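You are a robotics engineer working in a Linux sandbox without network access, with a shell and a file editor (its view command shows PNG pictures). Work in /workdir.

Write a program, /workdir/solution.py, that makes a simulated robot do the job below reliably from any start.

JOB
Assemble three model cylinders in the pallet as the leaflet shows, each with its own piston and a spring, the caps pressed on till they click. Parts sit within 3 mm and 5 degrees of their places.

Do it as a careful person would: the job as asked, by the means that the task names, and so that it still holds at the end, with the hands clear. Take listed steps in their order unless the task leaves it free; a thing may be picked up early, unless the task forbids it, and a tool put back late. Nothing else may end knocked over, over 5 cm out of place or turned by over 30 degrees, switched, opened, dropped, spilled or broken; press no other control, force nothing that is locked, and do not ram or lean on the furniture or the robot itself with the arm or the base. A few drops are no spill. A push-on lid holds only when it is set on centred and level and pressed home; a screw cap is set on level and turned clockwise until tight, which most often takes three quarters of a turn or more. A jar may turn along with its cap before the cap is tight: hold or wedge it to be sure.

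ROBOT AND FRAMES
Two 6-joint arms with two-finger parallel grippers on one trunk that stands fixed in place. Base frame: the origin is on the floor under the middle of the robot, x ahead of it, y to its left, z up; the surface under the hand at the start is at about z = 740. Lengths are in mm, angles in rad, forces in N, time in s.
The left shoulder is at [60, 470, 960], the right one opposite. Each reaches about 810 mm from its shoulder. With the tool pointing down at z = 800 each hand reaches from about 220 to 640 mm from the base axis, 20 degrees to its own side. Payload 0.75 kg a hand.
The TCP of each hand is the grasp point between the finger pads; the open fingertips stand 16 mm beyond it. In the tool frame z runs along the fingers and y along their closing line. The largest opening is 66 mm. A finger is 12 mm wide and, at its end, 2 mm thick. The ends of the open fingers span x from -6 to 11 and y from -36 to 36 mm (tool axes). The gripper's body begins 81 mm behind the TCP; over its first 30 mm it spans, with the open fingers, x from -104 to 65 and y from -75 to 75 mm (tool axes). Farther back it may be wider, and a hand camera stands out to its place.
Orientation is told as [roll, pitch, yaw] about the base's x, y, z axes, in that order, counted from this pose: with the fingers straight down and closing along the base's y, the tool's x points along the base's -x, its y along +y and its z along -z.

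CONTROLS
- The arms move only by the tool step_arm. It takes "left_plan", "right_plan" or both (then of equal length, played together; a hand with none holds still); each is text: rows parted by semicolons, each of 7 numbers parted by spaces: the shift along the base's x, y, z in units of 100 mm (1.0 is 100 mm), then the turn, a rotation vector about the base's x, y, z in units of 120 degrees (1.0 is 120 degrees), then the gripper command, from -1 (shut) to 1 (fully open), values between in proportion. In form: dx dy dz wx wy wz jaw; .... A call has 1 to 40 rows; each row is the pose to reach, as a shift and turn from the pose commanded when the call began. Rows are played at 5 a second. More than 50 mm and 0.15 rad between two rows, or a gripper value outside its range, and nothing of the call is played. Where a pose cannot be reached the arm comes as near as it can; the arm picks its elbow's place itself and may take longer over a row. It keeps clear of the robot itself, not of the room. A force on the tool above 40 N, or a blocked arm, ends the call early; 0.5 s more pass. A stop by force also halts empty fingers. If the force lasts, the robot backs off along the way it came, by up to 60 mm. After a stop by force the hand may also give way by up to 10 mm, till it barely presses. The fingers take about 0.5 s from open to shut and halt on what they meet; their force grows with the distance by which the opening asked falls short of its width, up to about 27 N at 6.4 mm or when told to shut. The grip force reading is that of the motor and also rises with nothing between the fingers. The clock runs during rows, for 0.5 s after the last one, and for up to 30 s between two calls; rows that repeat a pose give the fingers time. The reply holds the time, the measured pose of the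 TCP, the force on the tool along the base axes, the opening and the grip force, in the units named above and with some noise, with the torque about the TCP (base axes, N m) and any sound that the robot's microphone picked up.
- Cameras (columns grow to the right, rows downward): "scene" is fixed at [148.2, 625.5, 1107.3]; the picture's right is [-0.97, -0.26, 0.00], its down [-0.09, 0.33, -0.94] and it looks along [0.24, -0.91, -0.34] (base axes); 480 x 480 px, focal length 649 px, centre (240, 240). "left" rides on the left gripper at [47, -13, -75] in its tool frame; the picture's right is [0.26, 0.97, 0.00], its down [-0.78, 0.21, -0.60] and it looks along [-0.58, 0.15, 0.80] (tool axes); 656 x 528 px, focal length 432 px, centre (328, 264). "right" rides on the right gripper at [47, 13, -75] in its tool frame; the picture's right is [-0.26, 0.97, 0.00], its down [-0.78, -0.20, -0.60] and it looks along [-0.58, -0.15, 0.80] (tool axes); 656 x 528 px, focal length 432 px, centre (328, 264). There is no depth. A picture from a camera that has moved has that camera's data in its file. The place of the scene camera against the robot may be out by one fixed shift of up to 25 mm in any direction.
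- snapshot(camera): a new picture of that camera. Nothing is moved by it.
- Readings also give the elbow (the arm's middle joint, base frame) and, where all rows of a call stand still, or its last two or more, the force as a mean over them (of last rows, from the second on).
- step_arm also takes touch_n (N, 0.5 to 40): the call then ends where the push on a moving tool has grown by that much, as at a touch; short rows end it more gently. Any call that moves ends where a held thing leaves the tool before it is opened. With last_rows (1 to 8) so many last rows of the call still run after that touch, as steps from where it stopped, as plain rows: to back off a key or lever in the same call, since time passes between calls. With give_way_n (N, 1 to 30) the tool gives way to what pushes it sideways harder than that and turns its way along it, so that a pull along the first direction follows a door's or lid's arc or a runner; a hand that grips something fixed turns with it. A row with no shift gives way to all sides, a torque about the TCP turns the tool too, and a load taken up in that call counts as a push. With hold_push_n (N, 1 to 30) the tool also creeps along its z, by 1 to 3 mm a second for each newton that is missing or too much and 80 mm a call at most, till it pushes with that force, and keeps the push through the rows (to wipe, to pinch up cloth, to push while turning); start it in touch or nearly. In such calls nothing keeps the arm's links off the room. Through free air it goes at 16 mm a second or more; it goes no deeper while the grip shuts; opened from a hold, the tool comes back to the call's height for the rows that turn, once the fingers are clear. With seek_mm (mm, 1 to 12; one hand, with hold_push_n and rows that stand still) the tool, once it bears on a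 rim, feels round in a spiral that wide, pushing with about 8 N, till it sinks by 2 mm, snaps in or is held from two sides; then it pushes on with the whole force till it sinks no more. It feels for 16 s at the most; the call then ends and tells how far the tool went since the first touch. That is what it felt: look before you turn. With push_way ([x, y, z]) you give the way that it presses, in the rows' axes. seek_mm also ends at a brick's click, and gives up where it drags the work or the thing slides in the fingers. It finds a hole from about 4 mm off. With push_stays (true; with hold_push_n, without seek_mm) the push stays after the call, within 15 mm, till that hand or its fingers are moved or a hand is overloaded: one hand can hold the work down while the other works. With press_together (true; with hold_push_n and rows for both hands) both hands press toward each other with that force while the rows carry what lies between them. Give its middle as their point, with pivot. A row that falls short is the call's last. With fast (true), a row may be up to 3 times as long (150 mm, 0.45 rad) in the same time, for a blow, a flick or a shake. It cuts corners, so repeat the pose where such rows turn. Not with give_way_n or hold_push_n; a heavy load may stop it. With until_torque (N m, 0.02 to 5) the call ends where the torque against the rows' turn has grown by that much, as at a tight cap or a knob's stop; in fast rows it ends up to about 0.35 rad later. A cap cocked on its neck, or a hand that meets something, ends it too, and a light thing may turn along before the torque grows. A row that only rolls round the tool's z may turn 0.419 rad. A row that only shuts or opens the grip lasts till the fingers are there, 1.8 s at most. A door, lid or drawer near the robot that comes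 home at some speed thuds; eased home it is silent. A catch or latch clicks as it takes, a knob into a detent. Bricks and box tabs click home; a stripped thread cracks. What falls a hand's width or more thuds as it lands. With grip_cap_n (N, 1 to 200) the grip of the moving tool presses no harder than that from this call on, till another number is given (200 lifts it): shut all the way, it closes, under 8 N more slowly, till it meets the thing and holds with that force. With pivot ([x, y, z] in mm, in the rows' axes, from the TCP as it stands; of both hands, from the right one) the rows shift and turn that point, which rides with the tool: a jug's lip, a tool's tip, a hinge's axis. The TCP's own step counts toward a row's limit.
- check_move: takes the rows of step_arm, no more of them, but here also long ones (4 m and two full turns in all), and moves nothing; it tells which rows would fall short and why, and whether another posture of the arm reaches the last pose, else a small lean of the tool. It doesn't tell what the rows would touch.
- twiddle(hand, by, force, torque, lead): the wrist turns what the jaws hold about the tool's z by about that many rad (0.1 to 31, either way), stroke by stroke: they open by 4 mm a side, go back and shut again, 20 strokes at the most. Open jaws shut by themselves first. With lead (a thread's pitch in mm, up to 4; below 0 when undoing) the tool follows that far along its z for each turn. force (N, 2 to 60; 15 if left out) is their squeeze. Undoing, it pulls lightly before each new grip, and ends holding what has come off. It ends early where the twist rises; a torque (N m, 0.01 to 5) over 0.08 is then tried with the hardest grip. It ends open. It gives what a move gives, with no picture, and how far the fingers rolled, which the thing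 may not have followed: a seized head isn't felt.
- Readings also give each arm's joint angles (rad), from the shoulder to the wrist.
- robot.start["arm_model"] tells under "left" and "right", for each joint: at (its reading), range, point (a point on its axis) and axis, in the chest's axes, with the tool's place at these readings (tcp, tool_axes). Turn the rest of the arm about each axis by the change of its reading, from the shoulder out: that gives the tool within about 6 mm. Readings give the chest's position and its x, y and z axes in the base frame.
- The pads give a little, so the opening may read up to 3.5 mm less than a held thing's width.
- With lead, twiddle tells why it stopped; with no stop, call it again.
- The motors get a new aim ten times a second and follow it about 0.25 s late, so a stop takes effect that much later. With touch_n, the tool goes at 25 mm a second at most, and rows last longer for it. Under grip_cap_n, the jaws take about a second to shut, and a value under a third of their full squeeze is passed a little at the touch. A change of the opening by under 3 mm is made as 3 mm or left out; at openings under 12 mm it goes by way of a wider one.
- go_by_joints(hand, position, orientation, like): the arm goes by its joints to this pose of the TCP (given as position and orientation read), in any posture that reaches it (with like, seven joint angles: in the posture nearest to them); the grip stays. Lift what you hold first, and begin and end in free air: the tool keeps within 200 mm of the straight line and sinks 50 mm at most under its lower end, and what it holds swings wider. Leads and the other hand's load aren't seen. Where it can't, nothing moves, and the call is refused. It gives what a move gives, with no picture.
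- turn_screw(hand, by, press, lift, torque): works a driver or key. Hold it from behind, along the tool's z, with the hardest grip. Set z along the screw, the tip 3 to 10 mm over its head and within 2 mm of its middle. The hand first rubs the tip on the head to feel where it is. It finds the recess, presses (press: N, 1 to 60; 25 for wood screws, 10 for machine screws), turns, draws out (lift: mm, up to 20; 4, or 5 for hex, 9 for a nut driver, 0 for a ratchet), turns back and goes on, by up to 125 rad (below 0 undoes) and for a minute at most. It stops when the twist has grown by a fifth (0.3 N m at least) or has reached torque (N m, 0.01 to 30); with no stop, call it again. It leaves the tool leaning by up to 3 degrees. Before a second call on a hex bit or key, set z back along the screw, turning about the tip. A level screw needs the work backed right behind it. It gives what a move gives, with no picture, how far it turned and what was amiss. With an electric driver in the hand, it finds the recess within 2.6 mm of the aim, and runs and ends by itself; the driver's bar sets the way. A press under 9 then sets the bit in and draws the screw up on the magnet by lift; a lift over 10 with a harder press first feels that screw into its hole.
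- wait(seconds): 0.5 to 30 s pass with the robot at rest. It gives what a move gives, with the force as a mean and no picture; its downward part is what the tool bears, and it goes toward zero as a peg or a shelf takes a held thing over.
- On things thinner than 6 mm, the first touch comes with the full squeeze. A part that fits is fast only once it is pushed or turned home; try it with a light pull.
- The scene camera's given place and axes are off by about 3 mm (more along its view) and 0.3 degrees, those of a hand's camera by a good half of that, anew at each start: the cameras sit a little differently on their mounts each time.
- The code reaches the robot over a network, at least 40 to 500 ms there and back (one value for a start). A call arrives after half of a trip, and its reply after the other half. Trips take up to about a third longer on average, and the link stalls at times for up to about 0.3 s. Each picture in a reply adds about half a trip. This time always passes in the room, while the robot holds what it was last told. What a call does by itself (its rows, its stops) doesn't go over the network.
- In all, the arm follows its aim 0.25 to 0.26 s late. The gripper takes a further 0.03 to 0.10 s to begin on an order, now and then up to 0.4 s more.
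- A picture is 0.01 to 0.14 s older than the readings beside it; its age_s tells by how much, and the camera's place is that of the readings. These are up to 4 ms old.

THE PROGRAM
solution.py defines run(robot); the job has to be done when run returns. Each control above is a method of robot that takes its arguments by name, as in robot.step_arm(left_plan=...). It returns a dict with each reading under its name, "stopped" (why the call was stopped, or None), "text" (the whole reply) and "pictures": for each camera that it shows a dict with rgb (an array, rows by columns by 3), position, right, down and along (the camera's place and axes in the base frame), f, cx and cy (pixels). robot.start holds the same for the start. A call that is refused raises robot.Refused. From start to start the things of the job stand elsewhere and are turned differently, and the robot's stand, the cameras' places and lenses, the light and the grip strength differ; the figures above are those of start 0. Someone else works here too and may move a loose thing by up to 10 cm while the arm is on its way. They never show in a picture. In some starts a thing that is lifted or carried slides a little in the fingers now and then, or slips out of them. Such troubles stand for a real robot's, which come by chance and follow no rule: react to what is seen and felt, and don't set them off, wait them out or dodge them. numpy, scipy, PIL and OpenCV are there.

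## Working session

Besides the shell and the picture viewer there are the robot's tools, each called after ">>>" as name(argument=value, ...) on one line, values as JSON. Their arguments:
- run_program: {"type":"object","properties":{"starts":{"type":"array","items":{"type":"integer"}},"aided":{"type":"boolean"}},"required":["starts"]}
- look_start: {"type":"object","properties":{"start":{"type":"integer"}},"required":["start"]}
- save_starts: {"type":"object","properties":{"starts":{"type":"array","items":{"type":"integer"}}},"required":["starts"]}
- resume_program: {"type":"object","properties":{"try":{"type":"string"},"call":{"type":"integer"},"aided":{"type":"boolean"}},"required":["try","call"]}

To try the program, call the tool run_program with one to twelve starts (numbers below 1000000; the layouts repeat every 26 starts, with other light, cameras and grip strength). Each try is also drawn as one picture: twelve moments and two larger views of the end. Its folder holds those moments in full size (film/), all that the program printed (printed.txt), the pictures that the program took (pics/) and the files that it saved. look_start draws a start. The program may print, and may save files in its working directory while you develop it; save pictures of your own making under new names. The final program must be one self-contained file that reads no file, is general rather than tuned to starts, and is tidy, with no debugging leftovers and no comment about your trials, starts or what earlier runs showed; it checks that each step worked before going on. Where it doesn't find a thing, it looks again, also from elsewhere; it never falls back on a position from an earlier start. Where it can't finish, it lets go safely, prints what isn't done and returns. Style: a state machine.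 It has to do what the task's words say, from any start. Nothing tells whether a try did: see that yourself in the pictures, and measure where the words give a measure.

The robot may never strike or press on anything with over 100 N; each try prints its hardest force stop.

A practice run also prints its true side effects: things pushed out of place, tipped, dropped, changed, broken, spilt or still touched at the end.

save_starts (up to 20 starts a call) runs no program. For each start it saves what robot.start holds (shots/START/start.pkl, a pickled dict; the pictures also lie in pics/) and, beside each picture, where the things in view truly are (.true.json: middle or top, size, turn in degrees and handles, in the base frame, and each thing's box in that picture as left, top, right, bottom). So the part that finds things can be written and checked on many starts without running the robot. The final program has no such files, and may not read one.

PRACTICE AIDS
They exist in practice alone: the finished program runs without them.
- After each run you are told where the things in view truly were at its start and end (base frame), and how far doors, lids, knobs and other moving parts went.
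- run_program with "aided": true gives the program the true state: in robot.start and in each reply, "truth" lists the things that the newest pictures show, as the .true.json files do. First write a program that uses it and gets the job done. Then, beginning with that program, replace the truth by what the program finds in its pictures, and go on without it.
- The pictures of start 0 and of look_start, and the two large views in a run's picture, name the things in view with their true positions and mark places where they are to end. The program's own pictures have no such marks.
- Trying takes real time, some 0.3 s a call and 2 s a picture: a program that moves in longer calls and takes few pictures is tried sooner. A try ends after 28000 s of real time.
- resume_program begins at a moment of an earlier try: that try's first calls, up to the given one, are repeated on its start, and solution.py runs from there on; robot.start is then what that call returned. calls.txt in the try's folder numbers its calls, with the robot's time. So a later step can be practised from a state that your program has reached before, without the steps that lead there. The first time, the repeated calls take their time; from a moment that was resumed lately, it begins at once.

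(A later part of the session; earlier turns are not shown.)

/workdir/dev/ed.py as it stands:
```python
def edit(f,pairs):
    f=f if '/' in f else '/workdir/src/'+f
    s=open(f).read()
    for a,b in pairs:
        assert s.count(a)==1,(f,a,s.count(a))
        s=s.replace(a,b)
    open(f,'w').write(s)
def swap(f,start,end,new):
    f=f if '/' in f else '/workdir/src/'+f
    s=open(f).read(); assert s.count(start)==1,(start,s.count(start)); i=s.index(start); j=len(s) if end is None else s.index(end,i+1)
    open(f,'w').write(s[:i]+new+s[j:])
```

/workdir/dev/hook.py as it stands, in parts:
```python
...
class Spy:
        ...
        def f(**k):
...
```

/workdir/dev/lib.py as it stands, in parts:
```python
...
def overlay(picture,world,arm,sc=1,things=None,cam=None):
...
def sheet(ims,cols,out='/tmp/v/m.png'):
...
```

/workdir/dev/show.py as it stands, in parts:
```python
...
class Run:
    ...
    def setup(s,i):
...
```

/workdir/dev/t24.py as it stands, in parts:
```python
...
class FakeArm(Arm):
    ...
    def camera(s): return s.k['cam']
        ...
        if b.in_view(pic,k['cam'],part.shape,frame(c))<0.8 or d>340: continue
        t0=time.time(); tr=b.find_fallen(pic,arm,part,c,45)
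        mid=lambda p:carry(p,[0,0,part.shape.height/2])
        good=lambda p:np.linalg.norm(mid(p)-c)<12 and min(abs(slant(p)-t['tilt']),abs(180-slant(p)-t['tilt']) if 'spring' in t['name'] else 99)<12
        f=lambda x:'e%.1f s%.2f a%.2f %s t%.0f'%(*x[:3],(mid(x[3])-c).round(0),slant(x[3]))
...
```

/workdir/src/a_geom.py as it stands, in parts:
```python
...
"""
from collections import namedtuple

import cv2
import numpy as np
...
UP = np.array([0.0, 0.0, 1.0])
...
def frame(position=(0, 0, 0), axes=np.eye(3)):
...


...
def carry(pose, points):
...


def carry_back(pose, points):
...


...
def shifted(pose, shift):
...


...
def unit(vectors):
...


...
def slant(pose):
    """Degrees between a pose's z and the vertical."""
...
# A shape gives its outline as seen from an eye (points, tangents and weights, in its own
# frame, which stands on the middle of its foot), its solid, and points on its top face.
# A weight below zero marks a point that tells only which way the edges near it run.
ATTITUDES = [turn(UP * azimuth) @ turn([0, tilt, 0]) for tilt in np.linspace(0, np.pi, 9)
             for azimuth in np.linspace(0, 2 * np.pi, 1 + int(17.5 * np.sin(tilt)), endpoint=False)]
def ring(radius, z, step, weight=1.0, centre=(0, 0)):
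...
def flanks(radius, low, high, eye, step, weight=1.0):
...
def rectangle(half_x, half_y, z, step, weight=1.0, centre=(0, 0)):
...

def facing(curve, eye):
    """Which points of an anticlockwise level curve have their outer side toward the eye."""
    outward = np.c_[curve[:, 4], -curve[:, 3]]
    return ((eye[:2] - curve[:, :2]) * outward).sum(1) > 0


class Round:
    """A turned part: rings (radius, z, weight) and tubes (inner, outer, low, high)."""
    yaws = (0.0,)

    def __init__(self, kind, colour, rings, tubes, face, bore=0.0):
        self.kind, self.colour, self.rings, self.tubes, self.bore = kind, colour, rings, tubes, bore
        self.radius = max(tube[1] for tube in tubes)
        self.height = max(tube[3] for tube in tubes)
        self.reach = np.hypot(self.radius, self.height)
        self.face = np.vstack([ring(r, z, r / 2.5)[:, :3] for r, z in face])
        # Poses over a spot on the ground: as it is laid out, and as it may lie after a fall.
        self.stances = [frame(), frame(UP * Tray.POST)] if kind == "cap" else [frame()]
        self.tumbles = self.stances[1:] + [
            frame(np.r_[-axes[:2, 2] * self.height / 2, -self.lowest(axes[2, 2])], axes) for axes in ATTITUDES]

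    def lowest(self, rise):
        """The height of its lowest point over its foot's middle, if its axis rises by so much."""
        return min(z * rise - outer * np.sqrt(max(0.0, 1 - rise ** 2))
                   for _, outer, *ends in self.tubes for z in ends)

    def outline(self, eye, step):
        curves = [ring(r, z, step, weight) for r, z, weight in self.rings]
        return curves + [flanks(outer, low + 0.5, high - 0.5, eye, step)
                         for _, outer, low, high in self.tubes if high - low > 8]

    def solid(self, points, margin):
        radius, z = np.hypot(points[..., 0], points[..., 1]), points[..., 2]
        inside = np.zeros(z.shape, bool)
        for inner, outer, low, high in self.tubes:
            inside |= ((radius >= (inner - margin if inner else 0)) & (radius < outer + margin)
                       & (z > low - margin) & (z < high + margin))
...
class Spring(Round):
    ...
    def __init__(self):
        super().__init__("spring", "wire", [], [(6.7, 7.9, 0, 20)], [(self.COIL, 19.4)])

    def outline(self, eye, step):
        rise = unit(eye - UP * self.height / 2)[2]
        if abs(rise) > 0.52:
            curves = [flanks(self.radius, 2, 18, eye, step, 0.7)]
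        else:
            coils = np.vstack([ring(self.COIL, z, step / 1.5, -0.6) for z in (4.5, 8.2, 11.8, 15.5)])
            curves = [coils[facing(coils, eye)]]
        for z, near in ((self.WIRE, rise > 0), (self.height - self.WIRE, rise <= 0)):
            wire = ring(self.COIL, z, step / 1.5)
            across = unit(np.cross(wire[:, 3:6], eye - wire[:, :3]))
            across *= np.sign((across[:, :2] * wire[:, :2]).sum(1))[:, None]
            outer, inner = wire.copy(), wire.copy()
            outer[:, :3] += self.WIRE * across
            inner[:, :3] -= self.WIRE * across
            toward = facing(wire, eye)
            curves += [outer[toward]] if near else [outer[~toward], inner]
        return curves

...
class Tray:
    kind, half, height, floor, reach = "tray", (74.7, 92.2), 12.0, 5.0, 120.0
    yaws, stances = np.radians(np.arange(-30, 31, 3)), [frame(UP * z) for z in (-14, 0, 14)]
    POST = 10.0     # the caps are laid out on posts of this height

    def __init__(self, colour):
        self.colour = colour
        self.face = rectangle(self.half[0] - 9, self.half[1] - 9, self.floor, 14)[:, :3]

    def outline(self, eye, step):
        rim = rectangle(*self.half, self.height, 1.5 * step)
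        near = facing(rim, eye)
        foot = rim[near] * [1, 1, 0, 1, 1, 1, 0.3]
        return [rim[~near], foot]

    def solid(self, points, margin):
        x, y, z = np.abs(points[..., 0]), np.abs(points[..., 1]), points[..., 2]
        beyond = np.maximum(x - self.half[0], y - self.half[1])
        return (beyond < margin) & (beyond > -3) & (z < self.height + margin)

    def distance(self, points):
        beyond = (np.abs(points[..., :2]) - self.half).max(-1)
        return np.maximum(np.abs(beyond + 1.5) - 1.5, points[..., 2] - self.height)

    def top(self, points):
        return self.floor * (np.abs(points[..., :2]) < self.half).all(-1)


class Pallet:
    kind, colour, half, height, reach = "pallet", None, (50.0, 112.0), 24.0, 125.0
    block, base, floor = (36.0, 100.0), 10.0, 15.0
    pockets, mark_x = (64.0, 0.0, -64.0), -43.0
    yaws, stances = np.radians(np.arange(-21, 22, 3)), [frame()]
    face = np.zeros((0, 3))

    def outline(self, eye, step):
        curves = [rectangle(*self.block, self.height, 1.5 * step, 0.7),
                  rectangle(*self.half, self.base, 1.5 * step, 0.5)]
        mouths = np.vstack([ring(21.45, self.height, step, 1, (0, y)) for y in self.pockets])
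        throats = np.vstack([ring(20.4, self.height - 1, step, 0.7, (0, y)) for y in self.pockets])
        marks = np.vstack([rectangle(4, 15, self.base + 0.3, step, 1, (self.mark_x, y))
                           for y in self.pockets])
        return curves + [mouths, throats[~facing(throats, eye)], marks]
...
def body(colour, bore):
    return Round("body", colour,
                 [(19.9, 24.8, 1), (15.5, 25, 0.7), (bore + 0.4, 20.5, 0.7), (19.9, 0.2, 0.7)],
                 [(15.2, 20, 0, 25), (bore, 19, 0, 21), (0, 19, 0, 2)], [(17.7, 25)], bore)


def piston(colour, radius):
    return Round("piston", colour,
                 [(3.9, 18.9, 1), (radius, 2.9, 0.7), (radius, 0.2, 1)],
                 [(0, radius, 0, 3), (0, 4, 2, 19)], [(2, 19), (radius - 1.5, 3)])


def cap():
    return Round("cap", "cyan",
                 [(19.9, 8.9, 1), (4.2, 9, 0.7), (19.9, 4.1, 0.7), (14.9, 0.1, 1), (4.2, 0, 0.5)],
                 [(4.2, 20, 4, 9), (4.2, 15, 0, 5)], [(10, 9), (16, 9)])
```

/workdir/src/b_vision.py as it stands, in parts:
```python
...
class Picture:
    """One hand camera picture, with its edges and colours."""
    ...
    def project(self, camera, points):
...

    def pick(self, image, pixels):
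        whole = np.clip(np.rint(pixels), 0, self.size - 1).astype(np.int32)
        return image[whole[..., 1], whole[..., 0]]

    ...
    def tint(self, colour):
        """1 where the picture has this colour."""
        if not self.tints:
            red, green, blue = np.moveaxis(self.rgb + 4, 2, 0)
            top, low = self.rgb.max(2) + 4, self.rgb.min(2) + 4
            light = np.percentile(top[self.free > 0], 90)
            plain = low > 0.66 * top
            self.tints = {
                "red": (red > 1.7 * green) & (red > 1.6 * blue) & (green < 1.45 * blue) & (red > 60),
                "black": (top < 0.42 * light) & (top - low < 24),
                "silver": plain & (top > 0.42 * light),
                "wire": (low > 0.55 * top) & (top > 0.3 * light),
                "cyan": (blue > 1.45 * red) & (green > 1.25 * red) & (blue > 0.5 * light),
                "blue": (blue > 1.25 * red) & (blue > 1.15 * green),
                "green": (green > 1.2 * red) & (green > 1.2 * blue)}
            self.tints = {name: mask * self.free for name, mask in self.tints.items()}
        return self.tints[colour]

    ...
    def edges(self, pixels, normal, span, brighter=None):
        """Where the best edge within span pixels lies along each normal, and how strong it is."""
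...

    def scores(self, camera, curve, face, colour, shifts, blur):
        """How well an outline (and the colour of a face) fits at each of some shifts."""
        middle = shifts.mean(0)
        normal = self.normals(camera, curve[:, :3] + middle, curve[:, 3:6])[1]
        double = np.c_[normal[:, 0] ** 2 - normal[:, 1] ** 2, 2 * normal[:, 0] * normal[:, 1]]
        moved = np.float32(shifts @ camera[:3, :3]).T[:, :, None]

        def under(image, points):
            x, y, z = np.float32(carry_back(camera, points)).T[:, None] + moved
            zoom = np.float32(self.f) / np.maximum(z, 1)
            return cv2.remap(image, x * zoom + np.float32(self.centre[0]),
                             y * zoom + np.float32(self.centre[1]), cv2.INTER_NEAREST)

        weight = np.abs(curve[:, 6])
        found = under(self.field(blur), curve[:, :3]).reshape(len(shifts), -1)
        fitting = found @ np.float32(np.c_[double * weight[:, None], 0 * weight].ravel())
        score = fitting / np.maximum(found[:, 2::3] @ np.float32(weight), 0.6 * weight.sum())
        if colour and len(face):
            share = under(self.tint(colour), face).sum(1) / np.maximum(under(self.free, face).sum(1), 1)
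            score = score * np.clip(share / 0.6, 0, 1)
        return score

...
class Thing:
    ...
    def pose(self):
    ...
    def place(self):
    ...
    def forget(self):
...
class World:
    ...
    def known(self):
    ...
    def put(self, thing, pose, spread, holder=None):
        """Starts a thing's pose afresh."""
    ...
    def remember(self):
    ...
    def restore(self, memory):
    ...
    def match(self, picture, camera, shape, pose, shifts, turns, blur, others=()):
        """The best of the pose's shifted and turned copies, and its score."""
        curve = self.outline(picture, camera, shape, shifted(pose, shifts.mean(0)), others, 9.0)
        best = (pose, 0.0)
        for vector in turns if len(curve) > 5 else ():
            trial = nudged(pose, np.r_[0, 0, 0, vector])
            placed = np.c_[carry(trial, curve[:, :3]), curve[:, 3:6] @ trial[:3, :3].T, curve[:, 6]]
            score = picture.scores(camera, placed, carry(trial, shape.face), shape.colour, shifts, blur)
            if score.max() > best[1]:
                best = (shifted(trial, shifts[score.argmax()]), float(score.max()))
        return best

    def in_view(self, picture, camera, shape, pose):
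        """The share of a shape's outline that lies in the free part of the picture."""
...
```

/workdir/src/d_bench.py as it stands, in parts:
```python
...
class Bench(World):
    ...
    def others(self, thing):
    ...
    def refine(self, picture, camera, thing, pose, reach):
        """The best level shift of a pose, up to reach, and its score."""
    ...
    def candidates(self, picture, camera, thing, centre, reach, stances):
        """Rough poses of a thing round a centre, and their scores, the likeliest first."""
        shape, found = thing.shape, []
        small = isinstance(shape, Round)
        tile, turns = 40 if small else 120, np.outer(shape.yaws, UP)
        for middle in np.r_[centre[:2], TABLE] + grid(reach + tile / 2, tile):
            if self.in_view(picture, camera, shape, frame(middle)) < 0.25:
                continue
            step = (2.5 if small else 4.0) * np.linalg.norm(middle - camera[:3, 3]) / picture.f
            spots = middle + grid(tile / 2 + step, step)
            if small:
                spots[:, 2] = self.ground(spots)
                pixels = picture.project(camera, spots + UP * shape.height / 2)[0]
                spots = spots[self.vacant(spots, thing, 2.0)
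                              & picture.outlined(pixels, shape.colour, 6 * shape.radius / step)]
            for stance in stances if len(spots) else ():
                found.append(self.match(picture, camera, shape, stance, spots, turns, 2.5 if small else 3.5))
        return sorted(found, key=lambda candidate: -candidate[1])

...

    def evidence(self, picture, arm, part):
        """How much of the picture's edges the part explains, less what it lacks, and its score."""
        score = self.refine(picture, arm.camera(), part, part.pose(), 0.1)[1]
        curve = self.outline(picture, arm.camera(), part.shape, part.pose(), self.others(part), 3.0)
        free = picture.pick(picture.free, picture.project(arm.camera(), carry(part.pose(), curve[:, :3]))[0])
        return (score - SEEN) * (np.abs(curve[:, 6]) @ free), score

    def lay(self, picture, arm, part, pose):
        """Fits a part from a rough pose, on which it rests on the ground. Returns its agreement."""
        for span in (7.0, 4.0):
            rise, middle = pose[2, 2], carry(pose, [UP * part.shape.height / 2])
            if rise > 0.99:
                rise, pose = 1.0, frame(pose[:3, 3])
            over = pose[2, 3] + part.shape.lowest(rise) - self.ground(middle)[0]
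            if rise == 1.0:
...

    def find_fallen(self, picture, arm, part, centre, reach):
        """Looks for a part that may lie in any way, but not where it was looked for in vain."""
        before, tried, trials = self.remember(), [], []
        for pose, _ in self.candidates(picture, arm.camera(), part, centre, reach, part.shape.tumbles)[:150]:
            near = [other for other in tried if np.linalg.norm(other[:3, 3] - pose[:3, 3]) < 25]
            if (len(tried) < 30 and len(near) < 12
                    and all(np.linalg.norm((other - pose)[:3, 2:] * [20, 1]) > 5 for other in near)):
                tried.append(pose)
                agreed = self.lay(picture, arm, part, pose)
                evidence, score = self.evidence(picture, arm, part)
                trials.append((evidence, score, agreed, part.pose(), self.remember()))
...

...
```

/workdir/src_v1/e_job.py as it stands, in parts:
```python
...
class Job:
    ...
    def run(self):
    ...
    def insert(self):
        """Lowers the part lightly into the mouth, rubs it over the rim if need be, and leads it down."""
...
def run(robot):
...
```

View /tmp/v/m.png

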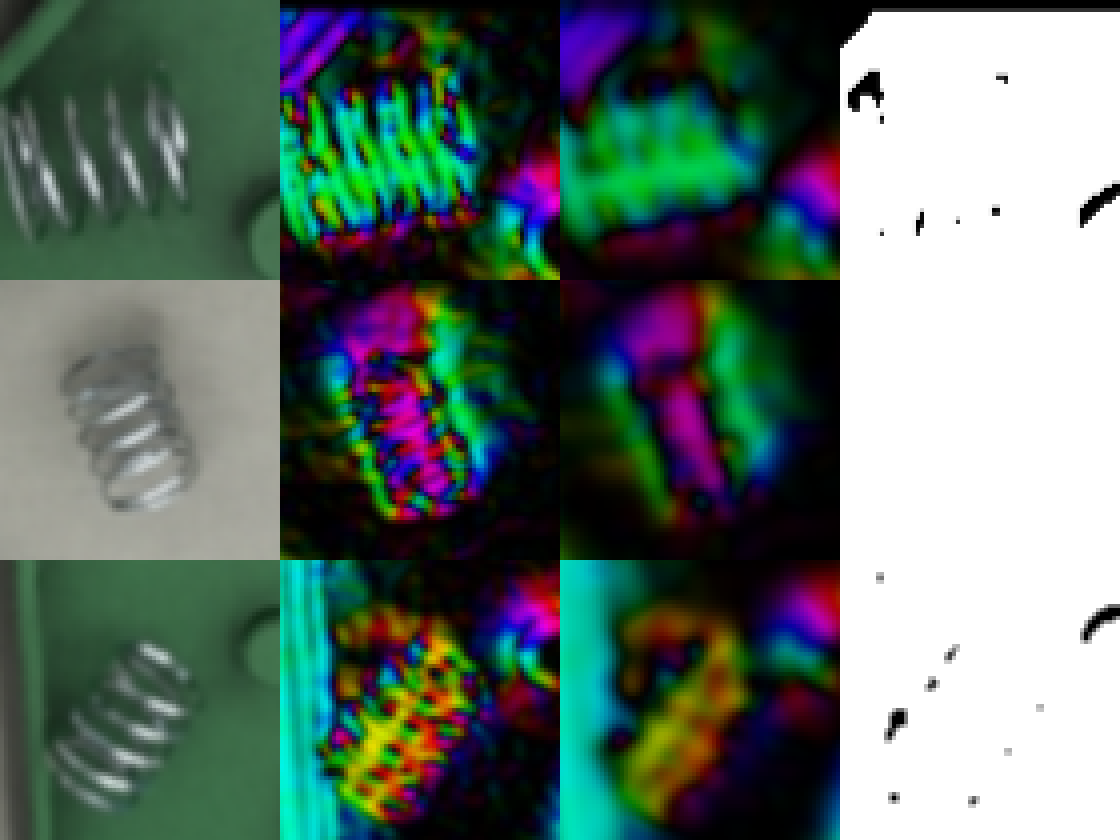

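```bash
cd /workdir && python3 - <<'E'
import sys; sys.path.insert(0,'dev')
from ed import *
swap('a_geom.py','class Round:','    def lowest(','''class Round:
    """A turned part: rings (radius, z, weight) and tubes (inner, outer, low, high)."""
    yaws = (0.0,)

    def __init__(self, kind, colour, rings, tubes, face, core):
        self.kind, self.colour, self.rings, self.tubes = kind, colour, rings, tubes
        self.radius = max(tube[1] for tube in tubes)
        self.height = max(tube[3] for tube in tubes)
        self.middle, self.reach = UP * self.height / 2, np.hypot(self.radius, self.height)
        self.face, self.core = (np.vstack([ring(r, z, r / 2.5)[:, :3] for r, z in circles])
                                for circles in (face, core))
        # Poses over a spot on the ground: as it is laid out, and as it may lie after a fall.
        self.stances = [frame(), frame(UP * Tray.POST)] if kind == "cap" else [frame()]
        self.tumbles = self.stances[1:] + [
            frame(np.r_[-axes[:2] @ self.middle, -self.lowest(axes[2, 2])], axes) for axes in ATTITUDES]

    def rise(self, eye):
        return unit(eye - self.middle)[2]

    def patch(self, eye):
        return self.face if self.rise(eye) > 0.6 else self.core, self.colour

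''')
swap('a_geom.py','        super().__init__("spring"','        for z, near in (','''        super().__init__("spring", "wire", [], [(6.7, 7.9, 0, 20)], [(self.COIL, 19.4)],
                         [(4, z) for z in (2, 7, 13, 18)])

    def patch(self, eye):
        return (self.face, "wire") if abs(self.rise(eye)) > 0.7 else (self.core, "coils")

    def outline(self, eye, step):
        curves, rise = [flanks(self.radius, 2, 18, eye, step, 0.7)], self.rise(eye)
        if abs(rise) < 0.7:
            coils = np.vstack([ring(self.COIL, z, step / 1.5, -1) for z in (4.5, 8.2, 11.8, 15.5)])
            curves.append(coils[coils[:, :2] @ unit(eye[:2]) > 0.8 * self.COIL])
''')
edit('a_geom.py',[
('its solid, and points on its top face.','its solid, and a patch of one colour.'),
('''        self.face = rectangle(self.half[0] - 9, self.half[1] - 9, self.floor, 14)[:, :3]
''','''
    def patch(self, eye):
        return rectangle(self.half[0] - 9, self.half[1] - 9, self.floor, 14)[:, :3], self.colour
'''),
('kind, colour, half, height, reach = "pallet", None, (50.0, 112.0), 24.0, 125.0','kind, half, height, reach = "pallet", (50.0, 112.0), 24.0, 125.0'),
('''    face = np.zeros((0, 3))
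''','''
    def patch(self, eye):
        return np.zeros((0, 3)), None
'''),
('(0, 19, 0, 2)], [(17.7, 25)], bore)','(0, 19, 0, 2)],\n                 [(17.7, 25)], [(14, 4), (14, 16)])'),
('[(2, 19), (radius - 1.5, 3)])','\n                 [(2, 19), (radius - 1.5, 3)], [(1.5, 6), (1.5, 11), (1.5, 16), (radius - 3, 1.5)])'),
('(0, 4, 2, 19)], \n','(0, 4, 2, 19)],\n'),
('[(10, 9), (16, 9)])','[(10, 9), (16, 9)], [(10, 4), (16, 6.5)])'),
])
edit('b_vision.py',[
('''        curve = self.outline(picture, camera, shape, shifted(pose, shifts.mean(0)), others, 9.0)
        best = (pose, 0.0)
''','''        middle, best = shifted(pose, shifts.mean(0)), (pose, 0.0)
        curve = self.outline(picture, camera, shape, middle, others, 9.0)
        patch, colour = shape.patch(carry_back(middle, camera[:3, 3]))
'''),
('carry(trial, shape.face), shape.colour, shifts','carry(trial, patch), colour, shifts'),
('''    def scores(self, camera, curve, face, colour, shifts, blur):
        """How well an outline (and the colour of a face) fits''','''    def scores(self, camera, curve, patch, colour, shifts, blur):
        """How well an outline (and the colour of a patch) fits'''),
('''        if colour and len(face):
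            share = under(self.tint(colour), face).sum(1) / np.maximum(under(self.free, face).sum(1), 1)''',
'''        if colour:
            share = under(self.tint(colour), patch).sum(1) / np.maximum(under(self.free, patch).sum(1), 1)'''),
('''            plain = low > 0.66 * top
''','''            plain = low > 0.66 * top
            ripple = cv2.GaussianBlur(np.abs(cv2.Laplacian(cv2.GaussianBlur(self.tone.mean(2), (0, 0), 0.8), -1)), (0, 0), 2.5)
'''),
('''                "cyan":''','''                "coils": ripple > 0.6 + 2 * np.median(ripple),
                "cyan":'''),
('''    def pick(self, image''','''    def cover(self, outlines):
        """A copy in which what lies within these outlines doesn't count."""
        covered = copy(self)
        covered.free, covered.fields, covered.tints = self.free.copy(), {}, {}
        for pixels in outlines:
            cv2.fillConvexPoly(covered.free, cv2.convexHull(np.int32(pixels)), 0.0)
            cv2.polylines(covered.free, [cv2.convexHull(np.int32(pixels))], True, 0.0, 5)
        return covered

    def pick(self, image'''),
])
edit('a_geom.py',[('from collections import namedtuple\n','from collections import namedtuple\nfrom copy import copy\n')])
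edit('d_bench.py',[('spots + UP * shape.height / 2','spots + shape.middle'),('[UP * part.shape.height / 2]','[part.shape.middle]')])
edit('/workdir/dev/t24.py',[("        t0=time.time();","""        rs={'body':22,'ston':12,'ring':13,' cap':21}
        pic=pic.cover([pic.project(k['cam'],np.array(o['centre'])+[3,0,0]+ring(rs[o['name'][-4:]],0,3)[:,:3]@k['cam'][:3,:3].T)[0] for o in r.L[i][2]['truth'] if o['name'][-4:] in rs and o is not t])
        t0=time.time();""")])
E
cat > /tmp/all.sh <<'E'
cd /workdir
(python3 dev/t24.py spring 013_start7 013_start12; python3 dev/t24.py body 013_start7 013_start12) > /tmp/o1.txt 2>&1 &
python3 dev/t24.py piston 013_start7 013_start12 > /tmp/o2.txt 2>&1; wait; cat /tmp/o[12].txt
E
bash /tmp/all.sh
```

```text
start7 82 spring 90 d262 4.8s BAD None | e27.5 s0.55 a0.40 [ 25. -13.  -1.] t98
start7 84 spring 90 d146 9.4s BAD e23.8 s0.43 a0.70 [ 8. -7. -3.] t90 | e29.2 s0.44 a0.74 [ 6. -5.  2.] t156
start7 215 spring 90 d251 4.0s BAD None | e21.6 s0.48 a0.50 [ 18. -12.   2.] t74
start7 217 spring 90 d234 3.1s BAD e11.2 s0.38 a0.55 [ 3. -5.  1.] t98 | e24.2 s0.49 a0.80 [ 3. -4.  2.] t77
start7 219 spring 90 d262 3.4s BAD None | e41.1 s0.71 a0.70 [59. 16. 15.] t122
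start7 187 e body 90 d253 3.5s OK  e57.3 s0.64 a0.84 [-3.  3.  0.] t89 | e23.2 s0.50 a0.53 [-4.  2.  3.] t114
start7 189 e body 90 d131 7.3s BAD e21.1 s0.49 a0.57 [-2.  4.  1.] t89 | e29.7 s0.45 a0.49 [8. 8. 4.] t45
start7 206 e body 90 d255 3.5s OK  e51.1 s0.72 a0.80 [-5.  3.  1.] t91 | e19.5 s0.49 a0.66 [16.  4.  0.] t89
start7 208 e body 90 d234 3.4s OK  e67.8 s0.69 a0.78 [-2.  2.  1.] t89 | e29.3 s0.55 a0.52 [-2. -0.  3.] t116
start7 210 e body 157 d255 4.0s BAD e33.8 s0.60 a0.81 [-2.  1.  1.] t156 | e45.4 s0.61 a0.74 [ 30. -51.  28.] t116
start7 212 e body 157 d247 4.4s BAD e30.6 s0.56 a0.87 [-2.  1.  1.] t155 | e59.8 s0.67 a0.72 [ 38. -50.  27.] t99
start12 184 e body 90 d252 4.0s OK  e62.3 s0.68 a0.80 [-2.  2. -1.] t90 | e25.0 s0.52 a0.51 [-4.  1.  3.] t114
start12 186 e body 90 d135 7.5s OK  e65.9 s0.63 a0.90 [-3.  2.  1.] t91 | e32.1 s0.46 a0.41 [8. 1. 3.] t45
start12 203 e body 90 d258 3.4s OK  e82.3 s0.84 a0.84 [-2.  3.  1.] t91 | e31.6 s0.49 a0.57 [-17.   2.   1.] t92
start12 205 e body 90 d240 3.3s OK  e78.0 s0.75 a0.80 [-2.  2. -1.] t90 | e30.9 s0.57 a0.52 [-3.  2.  4.] t118
start7 140 piston 104 d142 5.0s BAD e2.8 s0.32 a0.69 [-5.  2.  2.] t108 | e21.6 s0.48 a0.49 [ 22. -37.   3.] t121
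start7 155 piston 110 d264 1.5s OK  e13.8 s0.47 a0.95 [-3.  3.  1.] t107 | e9.0 s0.44 a0.58 [-5.  0.  3.] t141
start7 157 piston 110 d144 3.1s OK  e39.7 s0.61 a0.78 [-3.  3. -0.] t113 | e31.1 s0.54 a0.65 [-5.  3.  4.] t75
start7 187 piston 110 d248 2.2s OK  e16.5 s0.49 a0.93 [-3.  3.  1.] t106 | e8.7 s0.42 a0.58 [-3.  3.  2.] t127
start7 206 piston 104 d259 2.9s BAD None | e12.3 s0.57 a0.89 [-8.  9.  1.] t107
start7 206 piston 110 d244 1.5s OK  e23.5 s0.62 a0.68 [-4.  3.  1.] t120 | e17.1 s0.53 a0.53 [-5.  3.  6.] t52
start7 208 piston 110 d242 0.9s OK  e24.0 s0.59 a0.85 [-2.  2.  1.] t107 | e9.4 s0.43 a0.49 [-1.  3.  6.] t59
start12 153 piston 110 d269 1.4s BAD e11.1 s0.48 a0.63 [ 1. -2.  0.] t112 | e11.9 s0.47 a0.61 [-5.  2.  5.] t72
start12 155 piston 110 d154 2.8s OK  e49.2 s0.66 a0.92 [-2.  1.  0.] t111 | e10.4 s0.38 a0.51 [-8.  3.  6.] t46
start12 169 piston 110 d241 1.5s BAD e22.0 s0.59 a0.95 [-3.  1. -0.] t110 | e22.5 s0.60 a0.78 [-3.  2.  3.] t90
start12 171 piston 110 d144 2.6s OK  e62.5 s0.81 a0.78 [-3.  3. -1.] t111 | e20.6 s0.46 a0.43 [-3. -2.  7.] t41
start12 201 piston 110 d224 2.8s OK  e25.4 s0.61 a0.93 [-1.  0. -0.] t110 | e22.3 s0.58 a0.69 [-3.  0.  0.] t133
start12 203 piston 110 d256 1.5s OK  e17.8 s0.54 a0.84 [-3.  2.  0.] t110 | e13.4 s0.48 a0.62 [-5.  3.  6.] t63
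start12 205 piston 110 d262 2.3s OK  e11.9 s0.47 a0.86 [-3.  2.  0.] t110 | e11.1 s0.49 a0.75 [-4.  4.  3.] t159
start12 207 piston 110 d276 2.1s OK  e20.2 s0.60 a0.91 [-3.  2. -0.] t109 | e16.6 s0.55 a0.78 [-5.  2.  2.] t98
```

```bash
cd /workdir && cat > dev/t27.py <<'E'
from show import *
import collections
for name in ('012_start10','012_start14','012_start2/','012_start21','010_start5','013_start7','013_start12','011_start3'):
    r=Run(name.rstrip('/')) if name[-1]!='/' else None
    if r is None: continue
    out=collections.defaultdict(list)
    for i,k in list(r.looks.items()):
        names=[n for n in k['scores'] if 'spring' in n and k['scores'][n]>.4 and n in k['poses']]
        if not names or (i%3 and k['state']!='survey'): continue
        k,b,pic=r.setup(i); N={t.name:t for t in b.things}
        for n in names:
            t=N[n]; u,z=pic.project(k['cam'],carry(t.pose(),t.shape.face)); f=pic.pick(pic.free,u)
            if f.mean()>.4: out['held' if n in k['held'] else 'bore' if t.place()[2]>752 else 'far' if z.mean()>200 else 'near'].append(pic.pick(pic.tint('coils'),u).sum()/f.sum())
    print(name,{a:(len(v),np.percentile(v,[0,20,50]).round(2).tolist()) for a,v in out.items()},'area %.2f'%pic.tint('coils').mean())
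E
python3 dev/t27.py
```

```text
012_start10 {'far': (1, [0.8, 0.8, 0.8]), 'near': (4, [1.0, 1.0, 1.0]), 'held': (5, [1.0, 1.0, 1.0]), 'bore': (4, [1.0, 1.0, 1.0])} area 0.17
012_start14 {'far': (2, [1.0, 1.0, 1.0]), 'near': (4, [1.0, 1.0, 1.0]), 'held': (6, [1.0, 1.0, 1.0]), 'bore': (3, [0.33, 0.6, 1.0])} area 0.13
012_start21 {'far': (3, [1.0, 1.0, 1.0]), 'near': (14, [1.0, 1.0, 1.0]), 'held': (6, [1.0, 1.0, 1.0]), 'bore': (1, [1.0, 1.0, 1.0])} area 0.15
010_start5 {'far': (7, [1.0, 1.0, 1.0]), 'near': (2, [1.0, 1.0, 1.0]), 'held': (10, [1.0, 1.0, 1.0]), 'bore': (6, [1.0, 1.0, 1.0])} area 0.13
013_start7 {'near': (6, [1.0, 1.0, 1.0]), 'far': (7, [1.0, 1.0, 1.0])} area 0.17
013_start12 {'near': (12, [1.0, 1.0, 1.0]), 'far': (5, [1.0, 1.0, 1.0])} area 0.07Traceback (most recent call last):
  File "/workdir/dev/t27.py", line 4, in <module>
    r=Run(name.rstrip('/')) if name[-1]!='/' else None
      ~~~^^^^^^^^^^^^^^^^^^
  File "/workdir/dev/show.py", line 6, in __init__
    s.dir=glob.glob('/workdir/runs/%s*'%name)[0]; s.L=pickle.load(open(s.dir+'/log.pkl','rb')); s.looks={k['i']:k for k in pickle.load(open(s.dir+'/looks.pkl','rb'))}
                                                                  ~~~~^^^^^^^^^^^^^^^^^^^^^^^
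FileNotFoundError: [Errno 2] No such file or directory: '/workdir/runs/011_start3/log.pkl'
```

```bash
cd /workdir && cat > dev/t27.py <<'E'
from show import *
for name in ('012_start14','012_start21','012_start10'):
    r=Run(name)
    for i,k in list(r.looks.items()):
        names=[n for n in k['scores'] if 'spring' in n and k['scores'][n]>.4 and n in k['poses'] and n not in k['held'] and k['poses'][n][2,3]>752]
        if not names: continue
        k,b,pic=r.setup(i); N={t.name:t for t in b.things}
        for n in names:
            t=N[n]; u,z=pic.project(k['cam'],carry(t.pose(),t.shape.face)); f=pic.pick(pic.free,u); s=pic.pick(pic.tint('coils'),u).sum()/max(f.sum(),1)
            if f.mean()>.4 and (s<.9 or k['state']=='verify' and n==k['part']): print(name,i,k['state'],k['part'][:18],'|',n[-14:],'%.2f s%.2f a%.2f'%(s,k['scores'][n],k['agreed'].get(n,0)),'d%.0f'%z.mean())
E
python3 dev/t27.py
```

```text
012_start14 422 verify spring of the red  | e red cylinder 1.00 s0.86 a0.84 d134
012_start14 462 verify spring of the blac | black cylinder 1.00 s0.86 a0.84 d134
012_start14 500 verify spring of the silv | ilver cylinder 1.00 s0.88 a0.85 d134
012_start14 513 bring cap of the red cyl | e red cylinder 0.33 s0.48 a0.78 d124
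012_start21 349 verify spring of the red  | e red cylinder 1.00 s0.86 a0.69 d132
012_start21 413 verify spring of the blac | black cylinder 1.00 s0.84 a0.98 d134
012_start21 458 verify spring of the silv | ilver cylinder 1.00 s0.83 a0.67 d133
012_start10 426 verify spring of the red  | e red cylinder 1.00 s0.80 a0.78 d130
012_start10 471 verify spring of the blac | black cylinder 1.00 s0.83 a0.80 d134
012_start10 515 verify spring of the silv | ilver cylinder 1.00 s0.86 a0.94 d134
012_start10 526 bring cap of the red cyl | e red cylinder 0.73 s0.78 a0.77 d120
012_start10 620 bring cap of the silver  | ilver cylinder 0.33 s0.49 a0.67 d120
```

```bash
cd /workdir && python3 - <<'E'
import sys; sys.path.insert(0,'dev')
from ed import *
edit('a_geom.py',[
('''        return (self.face, "wire") if abs(self.rise(eye)) > 0.7 else (self.core, "coils")''','''        return self.face if abs(self.rise(eye)) > 0.7 else self.core, self.colour'''),
('''def facing(curve, eye):''','''def walls(*boxes):
    """For each of four sides, its corners on all of the rectangles (half_x, half_y, z)."""
    corners = np.array([(-1, -1, 1), (1, -1, 1), (1, 1, 1), (-1, 1, 1), (-1, -1, 1)])
    return [np.vstack([corners[side:side + 2] * box for box in boxes]) for side in range(4)]


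def facing(curve, eye):'''),
('''# frame, which stands on the middle of its foot), its solid, and a patch of one colour.
# A weight below zero marks a point that tells only which way the edges near it run.
''','''# frame, which stands on the middle of its foot), a patch of one colour, its solid, and the
# hulls that hold all its edges. A weight below zero tells only which way the edges there run.
'''),
('''        # Poses over a spot''','''        self.hulls = [np.vstack([ring(outer, z, 6)[:, :3] for z in ends]) for _, outer, *ends in tubes]
        # Poses over a spot'''),
('''    POST = 10.0 ''','''    hulls = walls((*half, 0), (*half, height), (half[0] - 4, half[1] - 4, floor))
    POST = 10.0 '''),
('''[frame()]

    def patch''','''[frame()]
    hulls = walls((*half, 0), (*half, base), (*block, height)) + [
        ring(21.5, 24, 6, 1, (0, y))[:, :3] for y in pockets]

    def patch'''),
])
edit('b_vision.py',[('''                "wire": (low > 0.55 * top) & (top > 0.3 * light),\n''',''),('"coils": ripple','"wire": ripple')])
swap('d_bench.py','    def evidence(','    def lay(','''    def evidence(self, picture, arm, part, agreed):
        """How much of the picture's edges the part explains, less what it lacks, and how well."""
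        shape, pose = part.shape, part.pose()
        quality = self.refine(picture, arm.camera(), part, pose, 0.1)[1] * np.sqrt(agreed)
        if abs(slant(pose) - shape.rests).min() > 12:
            quality *= 0.85
        curve = self.outline(picture, arm.camera(), shape, pose, self.others(part), 3.0)
        free = picture.pick(picture.free, picture.project(arm.camera(), carry(pose, curve[:, :3]))[0])
        return (quality - 0.2) * (np.abs(curve[:, 6]) @ free), quality

''')
edit('d_bench.py',[('''        before, tried, trials = self.remember(), [], []
''','''        before, tried, trials = self.remember(), [], []
        picture = picture.cover([picture.project(arm.camera(), carry(other.pose(), hull))[0]
                                 for other in self.others(part) for hull in other.shape.hulls
                                 if self.in_view(picture, arm.camera(), other.shape, other.pose()) > 0])
'''),('self.evidence(picture, arm, part)','self.evidence(picture, arm, part, agreed)')])
edit('a_geom.py',[('''rings, tubes, face, core):
        self.kind, self.colour, self.rings, self.tubes = kind, colour, rings, tubes
''','''rings, tubes, face, core, rests):
        self.kind, self.colour, self.rings, self.tubes = kind, colour, rings, tubes
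        self.rests = np.array(rests)    # the slants, in degrees, at which it rests on a flat
'''),('for z in (2, 7, 13, 18)])','for z in (2, 7, 13, 18)], (0, 90, 180))'),('[(14, 4), (14, 16)])','[(14, 4), (14, 16)], (0, 90, 180))'),
('(radius - 3, 1.5)])','(radius - 3, 1.5)], (0, 108))'),('[(10, 4), (16, 6.5)])','[(10, 4), (16, 6.5)], (0, 180))')])
edit('/workdir/dev/t24.py',[("good=lambda p:np.linalg.norm(mid(p)-c)<12","good=lambda p:np.linalg.norm(mid(p)-c)<14")])
E
bash /tmp/all.sh
```

```text
start7 82 spring 90 d262 4.2s BAD None | e7.1 s0.27 a0.50 [55. 15.  4.] t56
start7 84 spring 90 d146 4.5s OK  e32.9 s0.39 a0.69 [ 7. -4.  1.] t97 | e21.2 s0.34 a0.76 [ 6. -4.  3.] t164
start7 215 spring 90 d251 3.6s BAD e1.4 s0.22 a0.68 [  6. -10.   0.] t90 | e12.7 s0.34 a0.53 [ 16. -12.   2.] t74
start7 217 spring 90 d234 3.1s OK  e19.9 s0.36 a0.71 [ 3. -6.  1.] t86 | e18.0 s0.37 a0.76 [ 3. -5.  1.] t77
start7 219 spring 90 d262 2.6s BAD e10.1 s0.29 a0.61 [-1.  3.  0.] t88 | e10.9 s0.32 a0.68 [-1. -2.  2.] t173
start7 187 e body 90 d253 4.0s OK  e65.2 s0.59 a0.84 [-3.  3.  0.] t89 | e13.2 s0.33 a0.70 [17. 21.  4.] t58
start7 189 e body 90 d131 6.9s OK  e66.0 s0.62 a0.89 [-3.  3.  2.] t90 | e50.3 s0.49 a0.76 [13. 11.  2.] t49
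start7 206 e body 90 d255 3.7s OK  e87.8 s0.74 a0.95 [-5.  3.  1.] t89 | e25.1 s0.47 a0.68 [16.  4.  0.] t89
start7 208 e body 90 d234 3.4s OK  e71.1 s0.61 a0.78 [-2.  2.  1.] t89 | e41.7 s0.47 a0.75 [26. -4.  3.] t68
start7 210 e body 157 d255 5.1s OK  e18.5 s0.42 a0.77 [-2.  1. -0.] t158 | e2.3 s0.22 a0.45 [-4.  4. -4.] t171
start7 212 e body 157 d247 5.1s BAD e21.6 s0.42 a0.88 [-2.  1.  0.] t158 | e22.1 s0.41 a0.80 [ 20. -51.  11.] t90
start12 184 e body 90 d252 4.6s OK  e68.0 s0.61 a0.81 [-2.  2. -1.] t90 | e15.5 s0.34 a0.56 [ 6. -2.  3.] t74
start12 186 e body 90 d135 7.3s OK  e70.0 s0.65 a0.94 [-3.  2.  1.] t91 | e12.4 s0.27 a0.49 [-4.  7.  2.] t72
start12 203 e body 90 d258 4.3s OK  e77.7 s0.78 a0.86 [-2.  3.  1.] t91 | e28.5 s0.37 a0.57 [-17.   2.   1.] t92
start12 205 e body 90 d240 4.0s OK  e81.4 s0.67 a0.80 [-2.  2. -1.] t90 | e17.2 s0.35 a0.52 [-3.  2.  4.] t118
start7 140 piston 104 d142 4.6s OK  e8.0 s0.27 a0.69 [-5.  2.  2.] t108 | e-1.2 s0.18 a0.50 [33. 19.  6.] t60
start7 155 piston 110 d264 1.6s OK  e20.9 s0.46 a0.95 [-3.  3.  1.] t107 | e5.5 s0.29 a0.58 [-5.  0.  3.] t141
start7 157 piston 110 d144 1.9s OK  e43.2 s0.54 a0.78 [-3.  3. -0.] t113 | e22.0 s0.37 a0.66 [-5.  3.  5.] t75
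start7 187 piston 110 d248 1.4s OK  e23.5 s0.47 a0.93 [-3.  3.  1.] t106 | e6.1 s0.30 a0.71 [-4.  6.  3.] t164
start7 206 piston 104 d259 2.4s OK  e15.4 s0.54 a0.89 [-8.  9.  1.] t107 | e4.1 s0.29 a0.80 [-7.  6.  4.] t129
start7 206 piston 110 d244 1.4s OK  e22.8 s0.51 a0.68 [-4.  3.  1.] t120 | e9.7 s0.33 a0.55 [-5.  3.  4.] t81
start7 208 piston 110 d242 1.2s OK  e28.5 s0.54 a0.85 [-2.  2.  1.] t107 | e3.9 s0.25 a0.49 [-1.  3.  6.] t59
start12 153 piston 110 d269 1.7s OK  e13.1 s0.39 a0.89 [-2.  1. -0.] t110 | e7.8 s0.31 a0.61 [-5.  2.  5.] t72
start12 155 piston 110 d154 1.9s OK  e59.3 s0.64 a0.92 [-2.  1.  0.] t111 | e4.0 s0.23 a0.51 [-8.  3.  6.] t46
start12 169 piston 110 d241 1.7s OK  e28.5 s0.57 a0.95 [-3.  1. -0.] t110 | e18.8 s0.45 a0.78 [-3.  2.  3.] t90
start12 171 piston 110 d144 3.6s OK  e63.0 s0.71 a0.78 [-3.  3. -1.] t111 | e7.4 s0.26 a0.43 [-3. -2.  7.] t41
start12 201 piston 110 d224 3.6s OK  e31.7 s0.59 a0.93 [-1.  0. -0.] t110 | e16.8 s0.41 a0.69 [-3.  0.  0.] t133
start12 203 piston 110 d256 1.6s OK  e21.8 s0.50 a0.84 [-3.  2.  0.] t110 | e9.1 s0.32 a0.62 [-5.  3.  6.] t63
start12 205 piston 110 d262 1.4s OK  e16.4 s0.44 a0.86 [-3.  2.  0.] t110 | e9.3 s0.36 a0.75 [-4.  4.  3.] t159
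start12 207 piston 110 d276 1.9s OK  e25.1 s0.57 a0.91 [-3.  2. -0.] t109 | e19.0 s0.49 a0.78 [-5.  2.  2.] t98
```

```bash
cd /workdir && cat > dev/t28.py <<'E'
from t24 import *
r=Run('013_start7'); ims=[]; cov=Picture.cover; keep=[]
def c2(s,o): p=cov(s,o); keep.append(p); return p
Picture.cover=c2
for i,c in ((82,[352,-415,753]),(215,[350,-415,753]),(219,[297,-209,748])):
    k,b,pic=r.setup(i); part=b.springs[0]; c=np.array(c,float); arm=FakeArm(k)
    for o in b.springs: o.forget()
    for o in b.known(): b.put(o,o.pose(),np.zeros(6))
    tr=b.find_fallen(pic,arm,part,c,10); p=keep[-1]; u=pic.project(k['cam'],c)[0]
    print(i,[(round(t[0]),round(t[1],2),(carry(t[3],[0,0,10])-c).round().tolist(),round(slant(t[3]))) for t in tr[:4]])
    big=lambda a,z=1:cv2.resize(cv2.getRectSubPix(np.uint8(np.clip(a,0,255)),(90*z,90*z),(float(u[0]*z),float(u[1]*z))),(360,360),interpolation=cv2.INTER_NEAREST)
    b.restore(tr[0][4]); ims.append(big(overlay(p,b,arm,4,[part]),4))
    ims.append(big(pic.rgb*(.4+.6*p.free[...,None])+p.tint('wire')[...,None]*[80,0,0]))
    rip=cv2.GaussianBlur(np.abs(cv2.Laplacian(cv2.GaussianBlur(pic.tone.mean(2),(0,0),.8),-1)),(0,0),2.5); ims.append(big(np.dstack([rip*40]*3))); print(np.median(rip))
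sheet(ims,3)
E
python3 dev/t28.py
```

```text
82 [(5, np.float64(0.27), [11.0, -9.0, 1.0], 84), (5, np.float64(0.26), [18.0, -10.0, 1.0], 83), (5, np.float64(0.25), [-4.0, -1.0, 3.0], 69), (5, np.float64(0.26), [14.0, -10.0, 1.0], 96)]
0.2842394
215 [(10, np.float64(0.31), [1.0, -4.0, 0.0], 88), (7, np.float64(0.28), [8.0, -9.0, 3.0], 70), (6, np.float64(0.29), [10.0, -7.0, 1.0], 91), (5, np.float64(0.25), [-10.0, -9.0, 3.0], 110)]
0.3055623
219 [(10, np.float64(0.29), [1.0, -2.0, -0.0], 92), (9, np.float64(0.3), [0.0, -5.0, 3.0], 112), (8, np.float64(0.29), [1.0, -5.0, 3.0], 69), (7, np.float64(0.28), [1.0, -9.0, 4.0], 132)]
0.30968305
```

View /tmp/v/m.png

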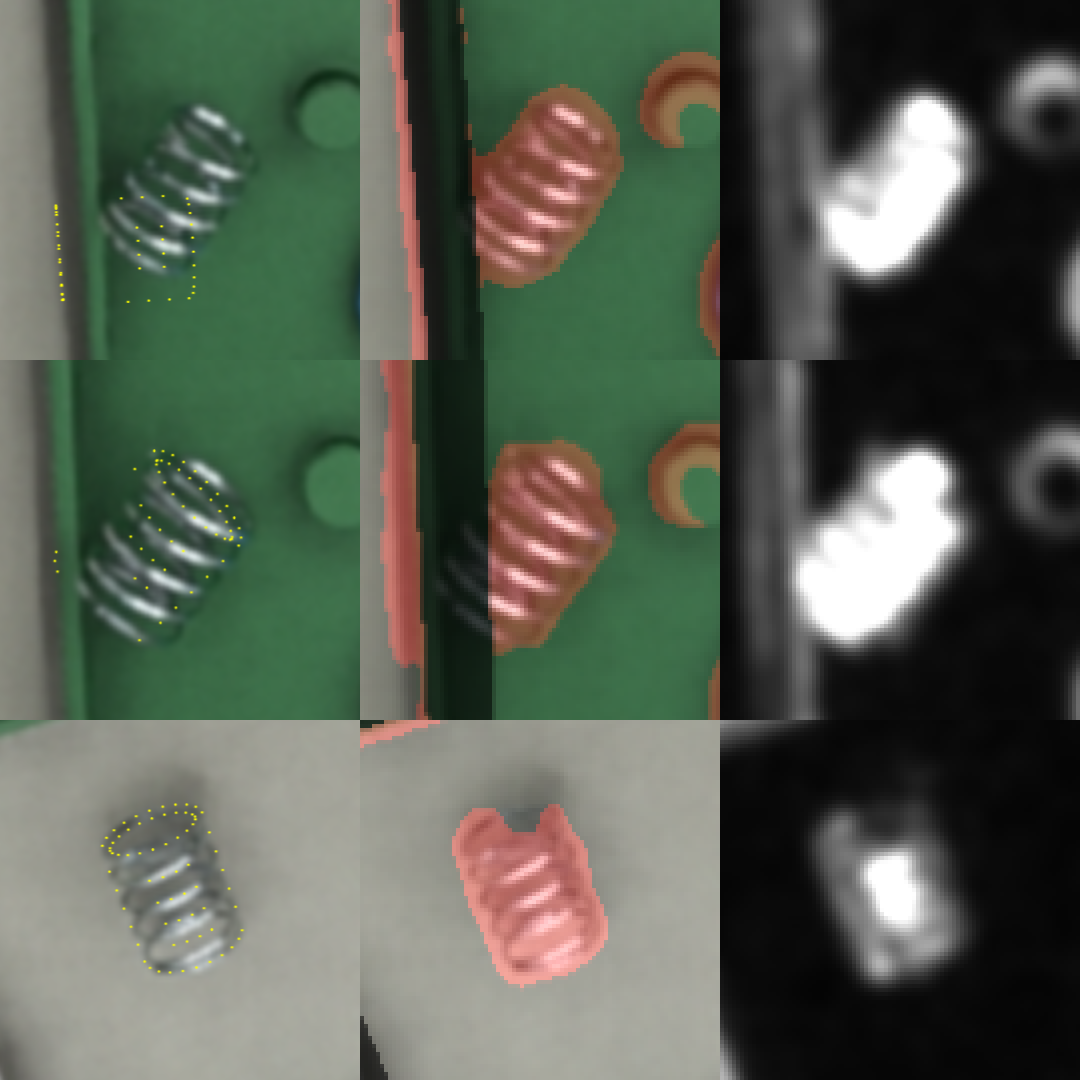

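```bash
cd /workdir && grep -h -A12 '^set_down' runs/012*/log.txt runs/010*/log.txt | grep -E '^plan|look.*part' | cut -c1-110 | awk '/^plan/{printf "%s ", $4" "$5" "$6" "$7; getline; print $7,$8,$9,$10; }' ; python3 - <<'E'
import sys; sys.path.insert(0,'dev')
from ed import *
edit('a_geom.py',[
('''        return self.face if self.rise(eye) > 0.6 else self.core, self.colour''','''        return self.face if self.rise(eye) > 0.6 else self.core, self.colour, 0.6'''),
('''        return self.face if abs(self.rise(eye)) > 0.7 else self.core, self.colour''','''        return (self.face, self.colour, 0.6) if self.rise(eye) > 0.7 else (self.core, self.colour, 0.95)'''),
('[:, :3], self.colour\n','[:, :3], self.colour, 0.6\n'),
('np.zeros((0, 3)), None','np.zeros((0, 3)), None, 0.0'),
('[(4, z) for z in (2, 7, 13, 18)]','[(7, z) for z in (1, 7, 13, 19)]'),
('a patch of one colour, its solid, and the\n# hulls that hold all its edges. A weight below zero tells only which way the edges there run.','a patch (points, their colour, and the share\n# of them that should show it), its solid, and hulls that hold all its edges.\n# A weight below zero marks a point that tells only which way the edges near it run.'),
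])
edit('b_vision.py',[('patch, colour = shape.patch(','patch, *look = shape.patch('),('carry(trial, patch), colour, shifts','carry(trial, patch), *look, shifts'),
('curve, patch, colour, shifts, blur):','curve, patch, colour, needed, shifts, blur):'),
('np.clip(share / 0.6, 0, 1)','np.clip(1 - (needed - share) / (1.2 - needed), 0, 1)')])
E
python3 dev/t24.py spring 013_start7 013_start12; python3 dev/t28.py
```

```text
silver body   part s0.58 a0.70 host
piston of the black part s0.45 a0.72 host
piston of the silver part s0.75 a0.67 host
black body   part s0.62 a0.71 host
silver body   part s0.63 a0.65 host
piston of the silver part s0.74 a0.64 host
silver body   part s0.51 a0.73 host
piston of the silver part s0.76 a0.81 host
spring of the black part s0.55 a0.72 host
black body   part s0.69 a0.82 host
silver body   part s0.59 a0.62 host
piston of the silver part s0.76 a0.60 host
black body   part s0.57 a0.76 host
silver body   part s0.61 a0.65 host
piston of the black part s0.60 a0.63 host
piston of the silver part s0.76 a0.67 host
silver body   part s0.58 a0.73 host
start7 82 spring 90 d262 5.5s BAD e0.7 s0.21 a0.80 [ 3. -4.  1.] t84 | e4.4 s0.24 a0.76 [-0. -5.  3.] t69
start7 84 spring 90 d146 4.8s OK  e22.7 s0.34 a0.75 [ 8. -6.  0.] t93 | e21.2 s0.34 a0.76 [ 6. -4.  3.] t164
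start7 215 spring 90 d251 4.3s BAD e2.8 s0.23 a0.61 [ 6. -8.  0.] t87 | e14.9 s0.36 a0.71 [  4. -14.   2.] t75
start7 217 spring 90 d234 3.0s BAD e15.3 s0.32 a0.70 [ 3. -4. -0.] t92 | e22.0 s0.39 a0.74 [ 3. -5.  2.] t103
start7 219 spring 90 d262 2.7s BAD e8.1 s0.27 a0.74 [-1.  4.  0.] t89 | e10.8 s0.29 a0.82 [-2.  2.  4.] t32
82 [(4, np.float64(0.24), [-3.0, -0.0, 3.0], 69), (4, np.float64(0.23), [1.0, -1.0, 1.0], 88), (2, np.float64(0.22), [-1.0, -1.0, 4.0], 55), (1, np.float64(0.21), [-1.0, -4.0, 3.0], 118)]
0.2842394
215 [(13, np.float64(0.33), [-3.0, -8.0, 2.0], 105), (11, np.float64(0.31), [-3.0, -8.0, 3.0], 74), (10, np.float64(0.31), [1.0, -4.0, 0.0], 88), (10, np.float64(0.3), [1.0, -9.0, 3.0], 73)]
0.3055623
219 [(11, np.float64(0.3), [1.0, -4.0, 4.0], 31), (9, np.float64(0.31), [1.0, -9.0, 4.0], 48), (8, np.float64(0.29), [0.0, -5.0, 3.0], 116), (8, np.float64(0.29), [0.0, -5.0, 3.0], 65)]
0.30968305
```

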